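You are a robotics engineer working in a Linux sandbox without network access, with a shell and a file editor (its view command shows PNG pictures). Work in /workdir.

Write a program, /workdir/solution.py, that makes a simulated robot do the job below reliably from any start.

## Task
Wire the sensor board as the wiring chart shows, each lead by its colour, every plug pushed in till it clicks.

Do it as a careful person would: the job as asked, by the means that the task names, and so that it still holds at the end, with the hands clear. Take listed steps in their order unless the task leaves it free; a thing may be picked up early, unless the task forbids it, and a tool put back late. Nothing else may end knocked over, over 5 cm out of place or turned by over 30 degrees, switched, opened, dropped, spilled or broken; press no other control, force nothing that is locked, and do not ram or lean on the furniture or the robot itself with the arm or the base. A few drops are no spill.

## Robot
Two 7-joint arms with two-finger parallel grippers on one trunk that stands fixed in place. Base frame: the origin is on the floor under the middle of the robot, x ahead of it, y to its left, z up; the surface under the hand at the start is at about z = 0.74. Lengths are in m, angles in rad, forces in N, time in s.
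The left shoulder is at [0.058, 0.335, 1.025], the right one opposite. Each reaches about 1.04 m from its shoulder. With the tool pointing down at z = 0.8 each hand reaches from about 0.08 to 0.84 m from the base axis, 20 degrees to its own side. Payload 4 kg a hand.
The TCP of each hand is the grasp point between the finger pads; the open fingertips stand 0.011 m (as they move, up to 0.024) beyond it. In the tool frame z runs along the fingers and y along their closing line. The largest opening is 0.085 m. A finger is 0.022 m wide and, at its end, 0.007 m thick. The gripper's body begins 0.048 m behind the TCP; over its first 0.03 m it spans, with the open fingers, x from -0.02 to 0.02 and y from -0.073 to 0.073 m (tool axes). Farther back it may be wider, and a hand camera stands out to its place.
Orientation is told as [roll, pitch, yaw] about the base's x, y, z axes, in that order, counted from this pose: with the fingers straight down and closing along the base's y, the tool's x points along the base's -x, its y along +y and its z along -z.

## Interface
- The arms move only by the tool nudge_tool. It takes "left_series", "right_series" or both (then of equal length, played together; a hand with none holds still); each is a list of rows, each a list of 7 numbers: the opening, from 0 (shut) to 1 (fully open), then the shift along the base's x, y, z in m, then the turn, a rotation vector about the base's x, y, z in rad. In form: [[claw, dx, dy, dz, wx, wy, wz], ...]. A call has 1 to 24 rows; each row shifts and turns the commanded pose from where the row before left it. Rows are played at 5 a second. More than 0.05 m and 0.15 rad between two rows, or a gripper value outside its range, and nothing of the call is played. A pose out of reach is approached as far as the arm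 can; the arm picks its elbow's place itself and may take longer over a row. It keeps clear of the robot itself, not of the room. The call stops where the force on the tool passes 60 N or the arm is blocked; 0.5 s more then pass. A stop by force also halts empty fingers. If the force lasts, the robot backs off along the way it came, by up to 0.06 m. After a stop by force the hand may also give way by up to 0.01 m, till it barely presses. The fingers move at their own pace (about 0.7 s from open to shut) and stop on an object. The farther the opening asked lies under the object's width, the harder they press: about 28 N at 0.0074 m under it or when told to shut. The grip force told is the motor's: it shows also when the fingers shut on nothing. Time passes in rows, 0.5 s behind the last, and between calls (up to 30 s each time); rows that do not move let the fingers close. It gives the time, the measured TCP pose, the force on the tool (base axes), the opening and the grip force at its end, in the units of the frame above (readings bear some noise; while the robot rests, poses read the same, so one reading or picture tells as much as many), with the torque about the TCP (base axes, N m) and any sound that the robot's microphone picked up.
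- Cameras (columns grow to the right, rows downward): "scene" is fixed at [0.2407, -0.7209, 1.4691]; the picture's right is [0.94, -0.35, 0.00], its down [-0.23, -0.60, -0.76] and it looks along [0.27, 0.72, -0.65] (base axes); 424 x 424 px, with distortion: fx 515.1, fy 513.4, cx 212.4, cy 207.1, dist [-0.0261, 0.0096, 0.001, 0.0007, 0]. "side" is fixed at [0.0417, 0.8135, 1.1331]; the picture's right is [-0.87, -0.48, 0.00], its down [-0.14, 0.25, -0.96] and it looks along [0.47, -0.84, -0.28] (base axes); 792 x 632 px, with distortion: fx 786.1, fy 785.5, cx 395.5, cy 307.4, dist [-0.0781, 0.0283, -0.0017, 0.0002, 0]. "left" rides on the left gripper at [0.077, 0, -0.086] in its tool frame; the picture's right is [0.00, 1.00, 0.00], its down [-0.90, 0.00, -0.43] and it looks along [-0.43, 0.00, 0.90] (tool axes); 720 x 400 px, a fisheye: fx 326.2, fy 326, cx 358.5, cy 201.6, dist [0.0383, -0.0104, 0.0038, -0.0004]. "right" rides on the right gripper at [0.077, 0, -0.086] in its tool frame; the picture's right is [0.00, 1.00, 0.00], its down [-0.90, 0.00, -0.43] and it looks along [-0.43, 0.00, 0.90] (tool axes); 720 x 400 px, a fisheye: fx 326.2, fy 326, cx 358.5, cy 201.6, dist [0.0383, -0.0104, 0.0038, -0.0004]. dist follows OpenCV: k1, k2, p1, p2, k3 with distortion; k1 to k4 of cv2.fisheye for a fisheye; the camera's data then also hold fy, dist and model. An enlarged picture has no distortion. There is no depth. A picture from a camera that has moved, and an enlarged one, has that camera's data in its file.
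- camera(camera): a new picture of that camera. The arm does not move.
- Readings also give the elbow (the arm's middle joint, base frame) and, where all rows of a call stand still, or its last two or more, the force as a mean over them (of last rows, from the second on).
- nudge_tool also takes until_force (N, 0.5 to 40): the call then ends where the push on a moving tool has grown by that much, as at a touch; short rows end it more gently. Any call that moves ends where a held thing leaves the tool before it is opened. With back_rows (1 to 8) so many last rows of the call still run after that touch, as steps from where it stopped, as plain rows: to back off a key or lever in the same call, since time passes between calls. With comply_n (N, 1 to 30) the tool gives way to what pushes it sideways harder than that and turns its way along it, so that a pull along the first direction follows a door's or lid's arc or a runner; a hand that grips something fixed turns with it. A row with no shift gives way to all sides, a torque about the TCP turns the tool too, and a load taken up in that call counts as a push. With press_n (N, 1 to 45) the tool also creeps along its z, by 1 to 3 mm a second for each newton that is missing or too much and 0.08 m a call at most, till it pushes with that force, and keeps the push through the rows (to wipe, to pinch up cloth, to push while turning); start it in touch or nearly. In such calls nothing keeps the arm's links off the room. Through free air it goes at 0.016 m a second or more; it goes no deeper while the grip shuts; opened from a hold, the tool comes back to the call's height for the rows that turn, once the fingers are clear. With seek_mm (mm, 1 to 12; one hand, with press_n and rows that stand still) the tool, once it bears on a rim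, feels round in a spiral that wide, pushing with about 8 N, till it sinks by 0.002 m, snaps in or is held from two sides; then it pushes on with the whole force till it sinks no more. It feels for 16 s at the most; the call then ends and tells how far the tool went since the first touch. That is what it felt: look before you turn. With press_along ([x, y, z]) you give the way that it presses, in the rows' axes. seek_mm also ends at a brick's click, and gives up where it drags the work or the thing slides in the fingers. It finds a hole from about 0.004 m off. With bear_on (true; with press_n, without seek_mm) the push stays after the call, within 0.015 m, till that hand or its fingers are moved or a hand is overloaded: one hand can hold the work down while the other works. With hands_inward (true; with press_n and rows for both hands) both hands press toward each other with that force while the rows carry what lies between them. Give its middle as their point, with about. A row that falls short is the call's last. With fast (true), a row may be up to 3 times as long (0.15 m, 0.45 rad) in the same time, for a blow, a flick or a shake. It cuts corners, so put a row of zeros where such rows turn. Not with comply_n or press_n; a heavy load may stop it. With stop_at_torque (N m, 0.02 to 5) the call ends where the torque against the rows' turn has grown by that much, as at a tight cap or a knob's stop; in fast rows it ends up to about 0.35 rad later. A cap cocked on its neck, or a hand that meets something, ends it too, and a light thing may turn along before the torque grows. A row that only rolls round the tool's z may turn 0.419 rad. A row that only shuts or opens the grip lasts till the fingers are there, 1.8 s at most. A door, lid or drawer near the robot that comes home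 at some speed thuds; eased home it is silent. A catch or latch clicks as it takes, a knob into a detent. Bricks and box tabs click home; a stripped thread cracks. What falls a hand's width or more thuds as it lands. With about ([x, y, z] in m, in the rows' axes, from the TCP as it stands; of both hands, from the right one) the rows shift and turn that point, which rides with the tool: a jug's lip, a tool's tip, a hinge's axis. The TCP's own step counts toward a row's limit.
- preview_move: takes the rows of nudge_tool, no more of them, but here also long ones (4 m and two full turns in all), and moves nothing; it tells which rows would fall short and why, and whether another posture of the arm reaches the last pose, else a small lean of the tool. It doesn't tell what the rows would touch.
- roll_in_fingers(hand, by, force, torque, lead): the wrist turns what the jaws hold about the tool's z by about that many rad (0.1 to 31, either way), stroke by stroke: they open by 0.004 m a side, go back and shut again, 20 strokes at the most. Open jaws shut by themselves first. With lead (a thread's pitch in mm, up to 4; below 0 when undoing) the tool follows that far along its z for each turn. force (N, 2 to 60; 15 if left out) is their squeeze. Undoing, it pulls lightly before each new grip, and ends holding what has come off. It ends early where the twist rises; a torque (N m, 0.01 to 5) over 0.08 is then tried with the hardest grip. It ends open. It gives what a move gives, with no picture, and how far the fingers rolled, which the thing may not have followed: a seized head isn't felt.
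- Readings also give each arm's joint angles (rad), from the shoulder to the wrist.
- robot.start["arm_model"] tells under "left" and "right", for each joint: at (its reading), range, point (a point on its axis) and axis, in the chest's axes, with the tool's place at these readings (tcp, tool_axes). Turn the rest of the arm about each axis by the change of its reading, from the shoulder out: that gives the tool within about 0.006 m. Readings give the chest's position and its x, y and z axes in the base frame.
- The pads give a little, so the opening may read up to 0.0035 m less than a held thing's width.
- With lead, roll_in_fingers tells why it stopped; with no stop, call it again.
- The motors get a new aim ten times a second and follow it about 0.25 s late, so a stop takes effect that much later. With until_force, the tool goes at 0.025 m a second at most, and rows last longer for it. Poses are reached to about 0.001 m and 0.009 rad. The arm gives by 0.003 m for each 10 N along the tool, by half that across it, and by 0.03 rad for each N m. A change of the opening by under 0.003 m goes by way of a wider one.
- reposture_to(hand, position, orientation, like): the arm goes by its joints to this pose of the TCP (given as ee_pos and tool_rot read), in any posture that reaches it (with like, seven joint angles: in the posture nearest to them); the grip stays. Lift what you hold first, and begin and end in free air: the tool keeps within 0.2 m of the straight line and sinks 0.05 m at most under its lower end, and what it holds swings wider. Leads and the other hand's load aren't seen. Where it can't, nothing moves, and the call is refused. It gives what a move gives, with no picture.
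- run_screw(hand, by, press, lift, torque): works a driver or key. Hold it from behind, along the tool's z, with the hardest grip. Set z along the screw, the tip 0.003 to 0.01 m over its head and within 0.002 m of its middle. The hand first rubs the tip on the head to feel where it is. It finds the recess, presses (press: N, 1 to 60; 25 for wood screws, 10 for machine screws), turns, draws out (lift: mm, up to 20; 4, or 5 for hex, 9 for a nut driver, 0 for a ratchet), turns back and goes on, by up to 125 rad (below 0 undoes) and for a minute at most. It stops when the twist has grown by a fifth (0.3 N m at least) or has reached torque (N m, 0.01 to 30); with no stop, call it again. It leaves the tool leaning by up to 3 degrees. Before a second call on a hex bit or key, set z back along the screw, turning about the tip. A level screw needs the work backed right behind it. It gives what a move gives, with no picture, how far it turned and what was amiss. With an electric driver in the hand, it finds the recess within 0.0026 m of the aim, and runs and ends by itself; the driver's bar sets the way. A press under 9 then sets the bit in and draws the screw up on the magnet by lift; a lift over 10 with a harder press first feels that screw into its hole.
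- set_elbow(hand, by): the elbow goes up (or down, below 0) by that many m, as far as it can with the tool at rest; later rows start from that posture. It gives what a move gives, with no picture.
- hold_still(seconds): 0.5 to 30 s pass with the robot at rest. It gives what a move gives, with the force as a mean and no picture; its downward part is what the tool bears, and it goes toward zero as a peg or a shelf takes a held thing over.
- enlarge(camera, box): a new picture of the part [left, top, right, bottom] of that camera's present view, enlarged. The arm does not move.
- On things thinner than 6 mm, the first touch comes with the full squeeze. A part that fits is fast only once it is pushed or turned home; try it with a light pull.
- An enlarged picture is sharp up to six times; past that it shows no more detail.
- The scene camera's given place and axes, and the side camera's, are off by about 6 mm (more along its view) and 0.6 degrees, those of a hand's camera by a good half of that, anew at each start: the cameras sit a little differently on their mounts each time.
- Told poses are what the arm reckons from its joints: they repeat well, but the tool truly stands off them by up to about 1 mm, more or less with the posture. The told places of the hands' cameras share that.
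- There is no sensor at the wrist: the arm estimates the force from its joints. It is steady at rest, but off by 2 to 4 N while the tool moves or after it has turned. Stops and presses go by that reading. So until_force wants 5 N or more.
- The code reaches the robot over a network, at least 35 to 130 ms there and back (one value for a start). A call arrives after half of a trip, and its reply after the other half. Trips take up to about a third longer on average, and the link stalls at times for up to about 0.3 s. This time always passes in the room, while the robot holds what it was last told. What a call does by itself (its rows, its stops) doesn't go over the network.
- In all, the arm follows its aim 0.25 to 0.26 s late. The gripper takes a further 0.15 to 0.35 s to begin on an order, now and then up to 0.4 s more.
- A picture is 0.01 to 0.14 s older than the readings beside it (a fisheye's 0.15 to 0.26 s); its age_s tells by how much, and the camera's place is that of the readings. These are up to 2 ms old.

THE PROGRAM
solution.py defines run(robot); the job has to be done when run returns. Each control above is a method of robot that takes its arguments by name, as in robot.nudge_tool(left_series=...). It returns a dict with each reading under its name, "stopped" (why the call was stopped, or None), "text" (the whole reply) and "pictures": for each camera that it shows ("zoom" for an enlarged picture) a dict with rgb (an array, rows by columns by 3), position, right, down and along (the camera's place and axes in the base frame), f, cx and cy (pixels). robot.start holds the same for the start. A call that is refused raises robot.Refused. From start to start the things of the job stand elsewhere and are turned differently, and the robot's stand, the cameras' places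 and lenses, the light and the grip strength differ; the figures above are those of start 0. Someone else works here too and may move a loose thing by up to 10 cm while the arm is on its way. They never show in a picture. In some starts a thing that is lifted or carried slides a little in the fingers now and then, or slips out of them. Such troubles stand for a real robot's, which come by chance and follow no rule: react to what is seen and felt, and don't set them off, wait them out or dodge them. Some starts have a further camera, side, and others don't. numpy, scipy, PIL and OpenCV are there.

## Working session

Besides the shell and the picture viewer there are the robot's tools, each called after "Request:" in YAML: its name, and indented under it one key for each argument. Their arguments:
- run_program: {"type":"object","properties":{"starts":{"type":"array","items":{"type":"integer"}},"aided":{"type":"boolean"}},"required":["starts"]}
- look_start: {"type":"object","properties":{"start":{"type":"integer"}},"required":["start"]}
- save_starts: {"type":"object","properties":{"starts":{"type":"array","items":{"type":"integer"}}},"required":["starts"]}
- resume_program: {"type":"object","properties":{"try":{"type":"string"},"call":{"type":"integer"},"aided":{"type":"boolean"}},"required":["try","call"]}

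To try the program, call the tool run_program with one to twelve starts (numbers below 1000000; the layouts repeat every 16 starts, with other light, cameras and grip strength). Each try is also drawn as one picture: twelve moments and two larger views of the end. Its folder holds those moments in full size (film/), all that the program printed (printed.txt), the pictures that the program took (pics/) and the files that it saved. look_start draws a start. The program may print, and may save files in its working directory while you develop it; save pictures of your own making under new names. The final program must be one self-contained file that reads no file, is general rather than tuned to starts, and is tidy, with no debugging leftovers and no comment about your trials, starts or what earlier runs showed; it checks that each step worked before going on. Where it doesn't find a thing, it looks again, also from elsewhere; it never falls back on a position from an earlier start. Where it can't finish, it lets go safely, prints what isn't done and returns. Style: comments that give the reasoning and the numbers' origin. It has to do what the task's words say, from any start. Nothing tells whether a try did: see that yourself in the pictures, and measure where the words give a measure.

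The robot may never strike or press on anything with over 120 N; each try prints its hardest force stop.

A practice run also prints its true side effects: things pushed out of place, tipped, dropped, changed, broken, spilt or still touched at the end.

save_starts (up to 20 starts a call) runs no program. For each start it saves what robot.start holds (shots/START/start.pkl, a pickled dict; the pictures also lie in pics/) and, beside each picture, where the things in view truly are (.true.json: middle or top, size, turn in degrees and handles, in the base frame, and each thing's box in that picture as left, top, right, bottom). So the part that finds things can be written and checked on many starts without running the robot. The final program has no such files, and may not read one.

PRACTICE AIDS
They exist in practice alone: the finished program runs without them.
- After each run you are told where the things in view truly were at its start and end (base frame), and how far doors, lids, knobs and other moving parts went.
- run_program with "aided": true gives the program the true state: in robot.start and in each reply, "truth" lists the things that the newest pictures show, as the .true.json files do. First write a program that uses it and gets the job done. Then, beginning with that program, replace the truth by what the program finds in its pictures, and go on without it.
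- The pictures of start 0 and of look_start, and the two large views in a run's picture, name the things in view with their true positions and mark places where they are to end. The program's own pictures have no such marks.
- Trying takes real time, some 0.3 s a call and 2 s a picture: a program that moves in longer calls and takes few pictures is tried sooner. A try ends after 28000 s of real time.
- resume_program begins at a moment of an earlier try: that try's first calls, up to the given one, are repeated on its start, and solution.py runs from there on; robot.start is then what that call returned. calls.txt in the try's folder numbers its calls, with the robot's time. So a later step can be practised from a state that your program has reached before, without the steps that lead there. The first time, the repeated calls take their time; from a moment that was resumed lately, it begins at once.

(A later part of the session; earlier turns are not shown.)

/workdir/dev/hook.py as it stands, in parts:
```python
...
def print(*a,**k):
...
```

Request:
run_program:
  starts: [134,135,136,137,138,139,140,141,142,143,144,145]

```text
start 134: the program ran to its end; ended at 645 s after 347 calls; force stops 0; side effects: none; picture: runs/028_start134/film.png
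truly, at the start (base frame, m): yellow lead middle [0.389, 0.198, 0.743]; yellow plug middle [0.417, 0.029, 0.747], turned -164.0 degrees; yellow plug middle [0.458, 0.041, 0.747], turned -164.0 degrees; purple lead middle [0.429, -0.225, 0.743]; purple plug middle [0.351, -0.073, 0.747], turned -160.0 degrees; purple plug middle [0.391, -0.058, 0.747], turned -161.0 degrees; blue lead middle [0.552, 0.292, 0.743]; blue plug middle [0.518, 0.133, 0.747], turned -21.0 degrees; blue plug middle [0.557, 0.119, 0.747], turned -20.0 degrees; green lead middle [0.256, 0.315, 0.721]; green plug middle [0.302, 0.154, 0.747], turned -152.0 degrees; green plug middle [0.339, 0.175, 0.747], turned -151.0 degrees; orange lead middle [0.559, -0.226, 0.743]; orange plug middle [0.513, -0.065, 0.747], turned -168.0 degrees; orange plug middle [0.554, -0.055, 0.747], turned -168.0 degrees; wiring chart middle [0.835, 0.045, 0.903], turned -87.0 degrees
truly, at the end (base frame, m): yellow lead middle [0.48, 0.195, 0.765]; yellow plug middle [0.593, 0.375, 0.789], turned -100.0 degrees; yellow plug middle [0.593, 0.017, 0.79], turned -108.0 degrees; purple lead middle [0.439, 0.076, 0.773]; purple plug middle [0.593, 0.22, 0.789], turned -91.0 degrees; purple plug middle [0.593, -0.052, 0.79], turned 77.0 degrees; blue lead middle [0.46, -0.091, 0.784]; blue plug middle [0.593, -0.19, 0.79], turned 104.0 degrees; blue plug middle [0.593, 0.085, 0.79], turned 89.0 degrees; green lead middle [0.433, -0.175, 0.76]; green plug middle [0.593, -0.285, 0.789], turned -107.0 degrees; green plug middle [0.593, -0.085, 0.79], turned -90.0 degrees; orange lead middle [0.452, -0.192, 0.759]; orange plug middle [0.593, -0.017, 0.79], turned 72.0 degrees; orange plug middle [0.594, -0.38, 0.79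], turned 88.0 degrees
4p 4d 6p 6d 1d 1p 3p 3d 5p 5d All leads are plugged in.
real s 782

start 135: the program ran to its end; ended at 766 s after 401 calls; force stops 0; side effects: none; picture: runs/028_start135/film.png
truly, at the start (base frame, m): yellow lead middle [0.376, 0.292, 0.743]; yellow plug middle [0.403, 0.125, 0.747], turned -164.0 degrees; yellow plug middle [0.444, 0.134, 0.747], turned -164.0 degrees; purple lead middle [0.444, -0.13, 0.743]; purple plug middle [0.361, 0.021, 0.747], turned -160.0 degrees; purple plug middle [0.401, 0.034, 0.747], turned -158.0 degrees; blue lead middle [0.53, 0.282, 0.743]; blue plug middle [0.501, 0.114, 0.747], turned -3.0 degrees; blue plug middle [0.543, 0.111, 0.747], turned -2.0 degrees; green lead middle [0.29, 0.417, 0.743]; green plug middle [0.31, 0.235, 0.747], turned -170.0 degrees; green plug middle [0.347, 0.276, 0.748], turned -179.0 degrees; orange lead middle [0.432, -0.266, 0.745]; orange plug middle [0.501, -0.11, 0.748], turned 157.0 degrees; orange plug middle [0.527, -0.126, 0.748], turned -43.0 degrees
truly, at the end (base frame, m): yellow lead middle [0.454, 0.243, 0.77]; yellow plug middle [0.593, 0.067, 0.789], turned -111.0 degrees; yellow plug middle [0.593, 0.425, 0.789], turned 88.0 degrees; purple lead middle [0.44, 0.121, 0.77]; purple plug middle [0.593, 0.27, 0.789], turned -93.0 degrees; purple plug middle [0.593, -0.001, 0.79], turned -90.0 degrees; blue lead middle [0.441, -0.001, 0.76]; blue plug middle [0.593, -0.14, 0.789], turned -99.0 degrees; blue plug middle [0.593, 0.135, 0.789], turned -95.0 degrees; green lead middle [0.439, -0.128, 0.767]; green plug middle [0.593, -0.035, 0.789], turned -88.0 degrees; green plug middle [0.593, -0.235, 0.789], turned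 149.0 degrees; orange lead middle [0.482, -0.148, 0.76]; orange plug middle [0.593, -0.33, 0.789], turned 68.0 degrees; orange plug middle [0.593, 0.033, 0.789], turned 84.0 degrees
[23R] 4p [58relay] 4p 4d 6d 6~-3 6p 1d 1p 3p 3d 5p 5d All leads are plugged in.
real s 959

start 136: the program ran to its end; ended at 863 s after 445 calls; force stops 0; side effects: none; picture: runs/028_start136/film.png
truly, at the start (base frame, m): yellow lead middle [0.588, 0.217, 0.745]; yellow plug middle [0.518, 0.062, 0.747], turned -21.0 degrees; yellow plug middle [0.564, 0.048, 0.747], turned -12.0 degrees; purple lead middle [0.387, -0.323, 0.742]; purple plug middle [0.43, -0.157, 0.747], turned -22.0 degrees; purple plug middle [0.469, -0.173, 0.747], turned -22.0 degrees; blue lead middle [0.57, 0.224, 0.745]; blue plug middle [0.641, 0.073, 0.747], turned -161.0 degrees; blue plug middle [0.673, 0.089, 0.747], turned -146.0 degrees; green lead middle [0.526, 0.266, 0.747]; green plug middle [0.401, 0.154, 0.748], turned 128.0 degrees; green plug middle [0.439, 0.125, 0.747], turned 154.0 degrees; orange lead middle [0.667, -0.313, 0.743]; orange plug middle [0.622, -0.163, 0.747], turned -148.0 degrees; orange plug middle [0.657, -0.141, 0.747], turned -149.0 degrees
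truly, at the end (base frame, m): yellow lead middle [0.555, 0.145, 0.763]; yellow plug middle [0.693, -0.033, 0.79], turned 87.0 degrees; yellow plug middle [0.693, 0.325, 0.79], turned -98.0 degrees; purple lead middle [0.54, 0.038, 0.76]; purple plug middle [0.693, 0.17, 0.79], turned 88.0 degrees; purple plug middle [0.693, -0.101, 0.79], turned -78.0 degrees; blue lead middle [0.544, -0.101, 0.767]; blue plug middle [0.693, -0.24, 0.79], turned 93.0 degrees; blue plug middle [0.693, 0.035, 0.79], turned 97.0 degrees; green lead middle [0.536, -0.231, 0.771]; green plug middle [0.693, -0.335, 0.79], turned -89.0 degrees; green plug middle [0.693, -0.135, 0.79], turned -84.0 degrees; orange lead middle [0.579, -0.225, 0.772]; orange plug middle [0.693, -0.067, 0.79], turned 85.0 degrees; orange plug middle [0.693, -0.43, 0.79], turned 93.0 degrees
4p 4d 6~17 6p 6d 5d [148R] [158R] [168R] [182relay] 5d 5p 1d 1~98 1p 3p 3d All leads are plugged in.
real s 1184

start 137: the program ran to its end; ended at 680 s after 366 calls; force stops 0; side effects: none; picture: runs/028_start137/film.png
truly, at the start (base frame, m): yellow lead middle [0.501, 0.23, 0.743]; yellow plug middle [0.414, 0.083, 0.747], turned 156.0 degrees; yellow plug middle [0.452, 0.066, 0.747], turned 156.0 degrees; purple lead middle [0.35, -0.167, 0.743]; purple plug middle [0.37, 0.003, 0.747], turned 166.0 degrees; purple plug middle [0.411, -0.007, 0.747], turned 165.0 degrees; blue lead middle [0.56, 0.243, 0.744]; blue plug middle [0.506, 0.086, 0.747], turned -18.0 degrees; blue plug middle [0.545, 0.073, 0.747], turned -18.0 degrees; green lead middle [0.336, 0.284, 0.743]; green plug middle [0.321, 0.114, 0.747], turned -178.0 degrees; green plug middle [0.363, 0.116, 0.747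], turned -178.0 degrees; orange lead middle [0.455, -0.346, 0.743]; orange plug middle [0.502, -0.182, 0.747], turned 157.0 degrees; orange plug middle [0.541, -0.198, 0.747], turned 156.0 degrees; wiring chart middle [0.807, 0.074, 0.903], turned -87.0 degrees
truly, at the end (base frame, m): yellow lead middle [0.455, 0.195, 0.76]; yellow plug middle [0.593, 0.017, 0.789], turned -99.0 degrees; yellow plug middle [0.593, 0.375, 0.789], turned -108.0 degrees; purple lead middle [0.441, 0.088, 0.766]; purple plug middle [0.593, -0.051, 0.79], turned 82.0 degrees; purple plug middle [0.593, 0.22, 0.79], turned 94.0 degrees; blue lead middle [0.439, -0.065, 0.767]; blue plug middle [0.593, -0.19, 0.79], turned 105.0 degrees; blue plug middle [0.593, 0.085, 0.79], turned 90.0 degrees; green lead middle [0.432, -0.176, 0.768]; green plug middle [0.593, -0.285, 0.79], turned -89.0 degrees; green plug middle [0.593, -0.085, 0.789], turned -107.0 degrees; orange lead middle [0.49, -0.201, 0.766]; orange plug middle [0.593, -0.38, 0.789], turned -105.0 degrees; orange plug middle [0.593, -0.017, 0.789], turned 76.0 degrees
[29slip] 4p 4d 6p 6d 1d 1p 3p 3d 5p 5d All leads are plugged in.
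real s 830

start 138: the program ran to its end; ended at 661 s after 365 calls; force stops 0; side effects: none; picture: runs/028_start138/film.png
truly, at the start (base frame, m): yellow lead middle [0.495, 0.28, 0.744]; yellow plug middle [0.442, 0.116, 0.747], turned 172.0 degrees; yellow plug middle [0.478, 0.113, 0.747], turned 171.0 degrees; purple lead middle [0.469, -0.197, 0.745]; purple plug middle [0.366, -0.06, 0.747], turned -149.0 degrees; purple plug middle [0.403, -0.04, 0.747], turned -151.0 degrees; blue lead middle [0.545, 0.258, 0.744]; blue plug middle [0.529, 0.091, 0.747], turned -6.0 degrees; blue plug middle [0.567, 0.088, 0.747], turned 2.0 degrees; green lead middle [0.356, 0.366, 0.743]; green plug middle [0.386, 0.198, 0.747], turned -163.0 degrees; green plug middle [0.427, 0.21, 0.747], turned -163.0 degrees; orange lead middle [0.487, -0.178, 0.744]; orange plug middle [0.535, -0.016, 0.747], turned -15.0 degrees; orange plug middle [0.573, -0.03, 0.747], turned -21.0 degrees
truly, at the end (base frame, m): yellow lead middle [0.505, 0.246, 0.76]; yellow plug middle [0.643, 0.067, 0.79], turned -117.0 degrees; yellow plug middle [0.643, 0.425, 0.789], turned -112.0 degrees; purple lead middle [0.49, 0.132, 0.765]; purple plug middle [0.643, -0.001, 0.79], turned 93.0 degrees; purple plug middle [0.643, 0.27, 0.789], turned 97.0 degrees; blue lead middle [0.559, 0.005, 0.772]; blue plug middle [0.643, 0.135, 0.79], turned -97.0 degrees; blue plug middle [0.643, -0.14, 0.789], turned 116.0 degrees; green lead middle [0.505, -0.151, 0.759]; green plug middle [0.643, -0.035, 0.79], turned -98.0 degrees; green plug middle [0.643, -0.235, 0.79], turned 95.0 degrees; orange lead middle [0.511, -0.149, 0.759]; orange plug middle [0.643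, 0.033, 0.789], turned -62.0 degrees; orange plug middle [0.643, -0.33, 0.79], turned -94.0 degrees
6p 6d 4p 4d 1d 1p 3p 3d 5~-3 5p 5d All leads are plugged in.
real s 891

start 139: the program ran to its end; ended at 757 s after 386 calls; force stops 0; side effects: none; picture: runs/028_start139/film.png
truly, at the start (base frame, m): yellow lead middle [0.398, 0.266, 0.745]; yellow plug middle [0.434, 0.102, 0.748], turned -135.0 degrees; yellow plug middle [0.469, 0.109, 0.747], turned 10.0 degrees; purple lead middle [0.387, -0.337, 0.744]; purple plug middle [0.339, -0.172, 0.747], turned -171.0 degrees; purple plug middle [0.38, -0.167, 0.747], turned -175.0 degrees; blue lead middle [0.577, 0.216, 0.743]; blue plug middle [0.519, 0.068, 0.747], turned -34.0 degrees; blue plug middle [0.554, 0.045, 0.747], turned -33.0 degrees; green lead middle [0.432, 0.217, 0.743]; green plug middle [0.312, 0.095, 0.747], turned -30.0 degrees; green plug middle [0.348, 0.074, 0.747], turned 159.0 degrees; orange lead middle [0.457, -0.254, 0.744]; orange plug middle [0.496, -0.089, 0.747], turned -16.0 degrees; orange plug middle [0.535, -0.101, 0.747], turned -22.0 degrees; wiring chart middle [0.808, -0.105, 0.903], turned -94.0 degrees
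truly, at the end (base frame, m): yellow lead middle [0.508, 0.146, 0.758]; yellow plug middle [0.593, 0.325, 0.789], turned 96.0 degrees; yellow plug middle [0.593, -0.033, 0.789], turned 101.0 degrees; purple lead middle [0.441, 0.037, 0.758]; purple plug middle [0.593, 0.17, 0.789], turned 81.0 degrees; purple plug middle [0.593, -0.101, 0.79], turned 85.0 degrees; blue lead middle [0.444, -0.126, 0.763]; blue plug middle [0.593, -0.24, 0.789], turned 95.0 degrees; blue plug middle [0.593, 0.035, 0.79], turned -92.0 degrees; green lead middle [0.443, -0.19, 0.767]; green plug middle [0.593, -0.335, 0.789], turned -93.0 degrees; green plug middle [0.593, -0.135, 0.79], turned -93.0 degrees; orange lead middle [0.464, -0.254, 0.763]; orange plug middle [0.593, -0.43, 0.789], turned -90.0 degrees; orange plug middle [0.593, -0.067, 0.79], turned -87.0 degrees
4p 4d 1d 1p 3p 3d 5d 5p [195D] 6~67 6p 6d All leads are plugged in.
real s 937

start 140: the program ran to its end; ended at 721 s after 388 calls; force stops 0; side effects: none; picture: runs/028_start140/film.png
truly, at the start (base frame, m): yellow lead middle [0.374, 0.301, 0.744]; yellow plug middle [0.378, 0.133, 0.747], turned 180.0 degrees; yellow plug middle [0.42, 0.14, 0.75], turned -55.0 degrees; purple lead middle [0.289, -0.265, 0.743]; purple plug middle [0.317, -0.097, 0.747], turned 163.0 degrees; purple plug middle [0.357, -0.109, 0.747], turned 163.0 degrees; blue lead middle [0.438, 0.155, 0.743]; blue plug middle [0.408, -0.011, 0.747], turned 29.0 degrees; blue plug middle [0.445, 0.009, 0.747], turned -161.0 degrees; green lead middle [0.26, 0.309, 0.743]; green plug middle [0.273, 0.136, 0.747], turned 3.0 degrees; green plug middle [0.312, 0.152, 0.747], turned 9.0 degrees; orange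 lead middle [0.53, -0.308, 0.743]; orange plug middle [0.476, -0.163, 0.747], turned -141.0 degrees; orange plug middle [0.509, -0.137, 0.747], turned -143.0 degrees; wiring chart middle [0.783, -0.092, 0.903], turned -87.0 degrees
truly, at the end (base frame, m): yellow lead middle [0.407, 0.149, 0.772]; yellow plug middle [0.543, 0.325, 0.79], turned -91.0 degrees; yellow plug middle [0.543, -0.033, 0.79], turned 61.0 degrees; purple lead middle [0.429, 0.024, 0.787]; purple plug middle [0.543, 0.17, 0.79], turned -89.0 degrees; purple plug middle [0.543, -0.101, 0.79], turned 93.0 degrees; blue lead middle [0.397, -0.1, 0.763]; blue plug middle [0.543, 0.035, 0.79], turned -108.0 degrees; blue plug middle [0.543, -0.24, 0.79], turned 87.0 degrees; green lead middle [0.385, -0.245, 0.779]; green plug middle [0.543, -0.335, 0.789], turned -159.0 degrees; green plug middle [0.543, -0.135, 0.79], turned 88.0 degrees; orange lead middle [0.436, -0.25, 0.761]; orange plug middle [0.543, -0.43, 0.789], turned 1.0 degrees; orange plug middle [0.543, -0.067, 0.79], turned 86.0 degrees
4p 4d 1p 1d 3p 3d 6d 6p [200D] 5~360 5p 5d All leads are plugged in.
real s 931

start 141: the program ran to its end; ended at 1000 s after 512 calls; force stops 0; side effects: none; picture: runs/028_start141/film.png
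truly, at the start (base frame, m): yellow lead middle [0.542, 0.124, 0.743]; yellow plug middle [0.452, -0.021, 0.747], turned 155.0 degrees; yellow plug middle [0.491, -0.039, 0.747], turned 155.0 degrees; purple lead middle [0.433, -0.412, 0.743]; purple plug middle [0.407, -0.243, 0.747], turned -178.0 degrees; purple plug middle [0.449, -0.242, 0.747], turned -179.0 degrees; blue lead middle [0.611, 0.136, 0.744]; blue plug middle [0.563, -0.024, 0.747], turned -14.0 degrees; blue plug middle [0.604, -0.035, 0.747], turned -14.0 degrees; green lead middle [0.444, 0.203, 0.743]; green plug middle [0.356, 0.056, 0.747], turned 156.0 degrees; green plug middle [0.395, 0.039, 0.747], turned 156.0 degrees; orange lead middle [0.515, -0.322, 0.743]; orange plug middle [0.486, -0.154, 0.747], turned -177.0 degrees; orange plug middle [0.528, -0.152, 0.747], turned -178.0 degrees; wiring chart middle [0.848, -0.179, 0.903], turned -91.0 degrees
truly, at the end (base frame, m): yellow lead middle [0.518, 0.146, 0.771]; yellow plug middle [0.643, 0.325, 0.789], turned -96.0 degrees; yellow plug middle [0.643, -0.033, 0.789], turned -116.0 degrees; purple lead middle [0.49, 0.036, 0.758]; purple plug middle [0.643, 0.171, 0.789], turned 70.0 degrees; purple plug middle [0.643, -0.101, 0.789], turned 84.0 degrees; blue lead middle [0.489, -0.094, 0.762]; blue plug middle [0.643, 0.036, 0.789], turned 81.0 degrees; blue plug middle [0.643, -0.24, 0.789], turned 83.0 degrees; green lead middle [0.483, -0.233, 0.758]; green plug middle [0.643, -0.335, 0.789], turned -110.0 degrees; green plug middle [0.643, -0.135, 0.789], turned -130.0 degrees; orange lead middle [0.533, -0.249, 0.759]; orange plug middle [0.643, -0.43, 0.789], turned -54.0 degrees; orange plug middle [0.643,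 -0.067, 0.789], turned 34.0 degrees
[48MB] 4p 4d 6p 6d 5d 5p [189R] [199R] 1~203 1p 1d [270R] [280R] [290R] [300R] 3~66 [339SQ] 3p 3d All leads are plugged in.
real s 1361

start 142: the program ran to its end; ended at 987 s after 507 calls; force stops 0; side effects: none; picture: runs/028_start142/film.png
truly, at the start (base frame, m): yellow lead middle [0.39, 0.115, 0.744]; yellow plug middle [0.39, -0.055, 0.747], turned 8.0 degrees; yellow plug middle [0.432, -0.051, 0.748], turned 8.0 degrees; purple lead middle [0.299, -0.303, 0.742]; purple plug middle [0.374, -0.15, 0.747], turned -34.0 degrees; purple plug middle [0.409, -0.173, 0.747], turned -34.0 degrees; blue lead middle [0.557, 0.211, 0.743]; blue plug middle [0.538, 0.05, 0.747], turned -15.0 degrees; blue plug middle [0.579, 0.039, 0.747], turned -14.0 degrees; green lead middle [0.352, 0.239, 0.743]; green plug middle [0.319, 0.072, 0.747], turned 176.0 degrees; green plug middle [0.361, 0.069, 0.748], turned -166.0 degrees; orange lead middle [0.576, -0.381, 0.743]; orange plug middle [0.541, -0.214, 0.747], turned -175.0 degrees; orange plug middle [0.583, -0.211, 0.747], turned -176.0 degrees
truly, at the end (base frame, m): yellow lead middle [0.461, 0.135, 0.78]; yellow plug middle [0.593, -0.033, 0.79], turned -94.0 degrees; yellow plug middle [0.593, 0.325, 0.79], turned 88.0 degrees; purple lead middle [0.441, 0.045, 0.763]; purple plug middle [0.593, -0.101, 0.79], turned -93.0 degrees; purple plug middle [0.593, 0.17, 0.789], turned -82.0 degrees; blue lead middle [0.44, -0.1, 0.764]; blue plug middle [0.593, -0.24, 0.789], turned 101.0 degrees; blue plug middle [0.593, 0.035, 0.79], turned 95.0 degrees; green lead middle [0.512, -0.29, 0.771]; green plug middle [0.593, -0.335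, 0.791], turned 91.0 degrees; green plug middle [0.593, -0.135, 0.79], turned 90.0 degrees; orange lead middle [0.454, -0.245, 0.765]; orange plug middle [0.593, -0.067, 0.79], turned 74.0 degrees; orange plug middle [0.594, -0.43, 0.79], turned 84.0 degrees
[30slip] 4~296 1d 1p 5d 5p [167NC] 3p 3d 6d 6p [276SQ] lead 6: has come out of port 6.
lead 6: has come out of the device for port 6.
6d 6p 4p 4d All leads are plugged in.
real s 1347

start 143: the program ran to its end; ended at 1215 s after 598 calls; force stops 0; side effects: none; picture: runs/028_start143/film.png
truly, at the start (base frame, m): yellow lead middle [0.513, 0.122, 0.743]; yellow plug middle [0.46, -0.04, 0.747], turned 169.0 degrees; yellow plug middle [0.502, -0.048, 0.747], turned 169.0 degrees; purple lead middle [0.404, -0.343, 0.743]; purple plug middle [0.373, -0.175, 0.747], turned -177.0 degrees; purple plug middle [0.415, -0.172, 0.747], turned -177.0 degrees; blue lead middle [0.671, 0.147, 0.789]; blue plug middle [0.578, 0.04, 0.747], turned -30.0 degrees; blue plug middle [0.613, 0.02, 0.747], turned -30.0 degrees; green lead middle [0.363, 0.184, 0.743]; green plug middle [0.345, 0.014, 0.747], turned -179.0 degrees; green plug middle [0.387, 0.015, 0.747], turned -179.0 degrees; orange lead middle [0.611, -0.289, 0.743]; orange plug middle [0.585, -0.12, 0.747], turned -178.0 degrees; orange plug middle [0.627, -0.119, 0.747], turned -179.0 degrees
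truly, at the end (base frame, m): yellow lead middle [0.586, 0.106, 0.773]; yellow plug middle [0.643, -0.083, 0.79], turned -110.0 degrees; yellow plug middle [0.643, 0.275, 0.789], turned 95.0 degrees; purple lead middle [0.527, -0.01, 0.785]; purple plug middle [0.643, -0.15, 0.79], turned 94.0 degrees; purple plug middle [0.643, 0.12, 0.789], turned 88.0 degrees; blue lead middle [0.57, -0.1, 0.781]; blue plug middle [0.643, -0.015, 0.79], turned -96.0 degrees; blue plug middle [0.644, -0.29, 0.79], turned 90.0 degrees; green lead middle [0.49, -0.268, 0.76]; green plug middle [0.643, -0.385, 0.789], turned -106.0 degrees; green plug middle [0.643, -0.185, 0.789], turned -115.0 degrees; orange lead middle [0.505, -0.298, 0.76]; orange plug middle [0.643, -0.117, 0.789], turned 74.0 degrees; orange plug middle [0.644, -0.48, 0.789], turned 66.0 degrees
4p 4d 6p [88R] [98R] [108R] [118R] 6~482 6~302 6d 1p 1d 3p lead 1: has come out of port 1.
lead 1: has come out of the device for port 1.
[266relay] 3p 3~343 3~282 [324R] 3~97 3d 1d 1p 5~137 5d 5p All leads are plugged in.
real s 1875

start 144: the program ran to its end; ended at 830 s after 445 calls; force stops 0; side effects: none; picture: runs/028_start144/film.png
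truly, at the start (base frame, m): yellow lead middle [0.434, 0.34, 0.743]; yellow plug middle [0.363, 0.18, 0.748], turned -178.0 degrees; yellow plug middle [0.412, 0.175, 0.748], turned -160.0 degrees; purple lead middle [0.323, -0.176, 0.743]; purple plug middle [0.269, -0.014, 0.747], turned -169.0 degrees; purple plug middle [0.31, -0.005, 0.747], turned -169.0 degrees; blue lead middle [0.386, 0.241, 0.745]; blue plug middle [0.414, 0.064, 0.747], turned 12.0 degrees; blue plug middle [0.447, 0.095, 0.747], turned 4.0 degrees; green lead middle [0.305, 0.252, 0.743]; green plug middle [0.275, 0.084, 0.747], turned 177.0 degrees; green plug middle [0.317, 0.082, 0.747], turned 177.0 degrees; orange lead middle [0.464, -0.233, 0.743]; orange plug middle [0.382, -0.083, 0.747], turned -159.0 degrees; orange plug middle [0.421, -0.067, 0.747], turned -159.0 degrees; wiring chart middle [0.805, -0.035, 0.903], turned -92.0 degrees
truly, at the end (base frame, m): yellow lead middle [0.418, 0.169, 0.783]; yellow plug middle [0.543, 0.017, 0.79], turned -93.0 degrees; yellow plug middle [0.543, 0.375, 0.789], turned 90.0 degrees; purple lead middle [0.391, 0.087, 0.758]; purple plug middle [0.543, 0.22, 0.789], turned 82.0 degrees; purple plug middle [0.543, -0.051, 0.79], turned 79.0 degrees; blue lead middle [0.421, -0.028, 0.764]; blue plug middle [0.543, 0.085, 0.79], turned -96.0 degrees; blue plug middle [0.543, -0.19, 0.789], turned 100.0 degrees; green lead middle [0.384, -0.184, 0.756]; green plug middle [0.543, -0.285, 0.789], turned 106.0 degrees; green plug middle [0.543, -0.085, 0.789], turned 114.0 degrees; orange lead middle [0.427, -0.194, 0.763]; orange plug middle [0.543, -0.38, 0.789], turned 54.0 degrees; orange plug middle [0.543, -0.017, 0.789],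 turned 26.0 degrees
4p 4d 6d 6p 5d 5~312 5p 1p [190R] [204W] [223caught] 1~95 1~98 1d [279slip] 3p 3d All leads are plugged in.
real s 1122

start 145: the program ran to its end; ended at 719 s after 404 calls; force stops 0; side effects: none; picture: runs/028_start145/film.png
truly, at the start (base frame, m): yellow lead middle [0.577, 0.103, 0.743]; yellow plug middle [0.507, -0.053, 0.747], turned 163.0 degrees; yellow plug middle [0.547, -0.065, 0.747], turned 162.0 degrees; purple lead middle [0.559, -0.441, 0.745]; purple plug middle [0.456, -0.3, 0.748], turned -144.0 degrees; purple plug middle [0.497, -0.286, 0.748], turned 2.0 degrees; blue lead middle [0.701, 0.127, 0.781]; blue plug middle [0.607, 0.008, 0.747], turned -30.0 degrees; blue plug middle [0.643, -0.012, 0.747], turned -31.0 degrees; green lead middle [0.38, 0.162, 0.741]; green plug middle [0.416, -0.006, 0.747], turned -160.0 degrees; green plug middle [0.455, 0.009, 0.747], turned -160.0 degrees; orange lead middle [0.559, -0.355, 0.744]; orange plug middle [0.615, -0.192, 0.747], turned -29.0 degrees; orange plug middle [0.653, -0.216, 0.747], turned -17.0 degrees
truly, at the end (base frame, m): yellow lead middle [0.581, 0.096, 0.759]; yellow plug middle [0.693, 0.275, 0.789], turned -108.0 degrees; yellow plug middle [0.693, -0.083, 0.789], turned -124.0 degrees; purple lead middle [0.589, -0.062, 0.78]; purple plug middle [0.693, 0.12, 0.789], turned 82.0 degrees; purple plug middle [0.693, -0.151, 0.79], turned -89.0 degrees; blue lead middle [0.587, -0.175, 0.795]; blue plug middle [0.693, -0.015, 0.789], turned 103.0 degrees; blue plug middle [0.693, -0.29, 0.789], turned -89.0 degrees; green lead middle [0.6, -0.28, 0.792]; green plug middle [0.693, -0.185, 0.79], turned -91.0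 degrees; green plug middle [0.693, -0.385, 0.789], turned 84.0 degrees; orange lead middle [0.608, -0.271, 0.787]; orange plug middle [0.694, -0.48, 0.79], turned -87.0 degrees; orange plug middle [0.693, -0.117, 0.789], turned -85.0 degrees
3p 3d 6p 6d 1p 1d 4d lead 6: has come out of port 6.
6p 4p 5~-3 5d 5p All leads are plugged in.
real s 1009
```

```bash
cd /workdir && cat > tmp/y5.py <<'E'
import re,glob,sys
for f in sorted(sum([glob.glob(f'runs/{p}*/trace.txt') for p in sys.argv[1:]],[])):
    L=open(f).read().split('\n')
    for i,l in enumerate(L):
        if 'pop' in l and not L[i+1].startswith('PRINT lead') or 'pop' in l and 'anew' not in L[i+1]:
            j=max(k for k in range(i) if L[k].startswith(('## plug_in','## shift','## relay')))
            t=max(k for k in range(i) if '> table' in L[k])
            print('==',f.split('/')[1]); 
            for x in L[t:j+1]+L[max(j+1,i-2):i+1]:
                x=re.sub(r' q \[[^\]]*\]','',x).replace(', ',','); print('  ',re.sub(r'(?<![0-9])0\.','.',x)[:170])
E
python3 tmp/y5.py 028
```

```text
== 028_start142
      > table 4: 266/-311/78 93/-293/60
      > extr 4 266 .0 190/-480
      > extr 4 93 .0 190/-480
   ## plug_in [right,lead 4,Plug(tip [.5337,-.3156,.7475] yaw 60 pitch .0 sc .84),port 4,[[.4206,-.531,.74],[.4806,-.5509,.7475],False]]
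   ## squeeze [right,lead 4,H([.519,-.342] yaw 62 s .034)]
   270 nudge r t583 [.5164,-.3455,.7719] [.0,-.24,1.1] F [-1.8,1.3,11.6] op .0147
   271 nudge r t589 [.4285,-.5184,1.0739] [.0,-.69,-.46] F [1.2,1.5,-.8] op .0023 heard: pop
== 028_start142
      > table 4: 266/-311/78 93/-293/60
      > extr 4 266 .0 190/-480
      > extr 4 93 .0 190/-480
   ## plug_in [right,lead 4,Plug(tip [.5337,-.3156,.7475] yaw 60 pitch .0 sc .84),port 4,[[.4206,-.531,.74],[.4806,-.5509,.7475],False]]
   270 nudge r t583 [.5164,-.3455,.7719] [.0,-.24,1.1] F [-1.8,1.3,11.6] op .0147
   271 nudge r t589 [.4285,-.5184,1.0739] [.0,-.69,-.46] F [1.2,1.5,-.8] op .0023 heard: pop
   272 nudge r t594 [.4849,-.4245,1.3407] [.0,-1.08,-.2] F [2.2,.7,1.4] op .0023 heard: pop
== 028_start143
      > table 3: 201/68/-102 161/59/-96 | 5: 213/-165/78 235/-179/66
      > extr 3 201 .0 130/355
      > extr 3 161 .0 130/355
      > extr 5 213 .5 190/-165
      > extr 5 235 .5 190/-179
   ## plug_in [left,lead 3,Plug(tip [.4511,-.0673,.7475] yaw -102 pitch .0 sc .97),port 3,[[.5285,.2523,.74],[.5282,.3973,.7475],False]]
   ## squeeze [left,lead 3,H([.462,-.03] yaw -101 s .034)]
   234 nudge l t503 [.462,-.0254,.7663] [.0,-.23,-1.76] F [1.1,-1.0,-.2] op .0147
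   235 nudge l t509 [.5241,.232,1.0814] [.0,-.7,-.22] F [-7.2,-1.6,-4.2] op .0147 heard: pop,pop
== 028_start145
      > table 4: 52/-109/66 99/-97/60 | 5: 213/-189/120 252/-207/120
      > extr 4 52 8.0 None
      > extr 4 99 8.0 None
      > extr 5 213 8.0 None
      > extr 5 252 8.0 None
   ## plug_in [right,lead 4,Plug(tip [.6278,-.1681,.7475] yaw 60 pitch .0 sc .93),the device for port 4,None]
   ## squeeze [right,lead 4,H([.613,-.197] yaw 61 s .034)]
   158 nudge r t324 [.61,-.1996,.7667] [-.0,-.23,1.07] F [-.5,-.1,-1.8] op .0144
   159 nudge r t329 [.6129,-.4797,.8242] [.0,-.23,.0] F [-.6,5.0,-1.1] op .0144 heard: pop
```

```bash
cd /workdir; ls; wc -l src/*.py; cat dev/build.sh
```

```text
__pycache__
dev
old
pics
runs
shots
solution.py
src
start0
tmp
   124 src/a_head.py
   146 src/b_view.py
   208 src/c_board.py
   175 src/d_plug.py
   310 src/e_table.py
   212 src/f_arms.py
   119 src/g_grip.py
   114 src/h_survey.py
   610 src/i_job.py
  2018 total
#!/bin/bash
# build.sh [dev]: concatenates src into solution.py; with "dev" appends the trace hook
cd /workdir
cat src/[a-z]_*.py > tmp/sol.py
cp tmp/sol.py solution.py
if [ "$1" = dev ]; then cat dev/hook.py >> solution.py; fi
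python3 -m py_compile solution.py
```

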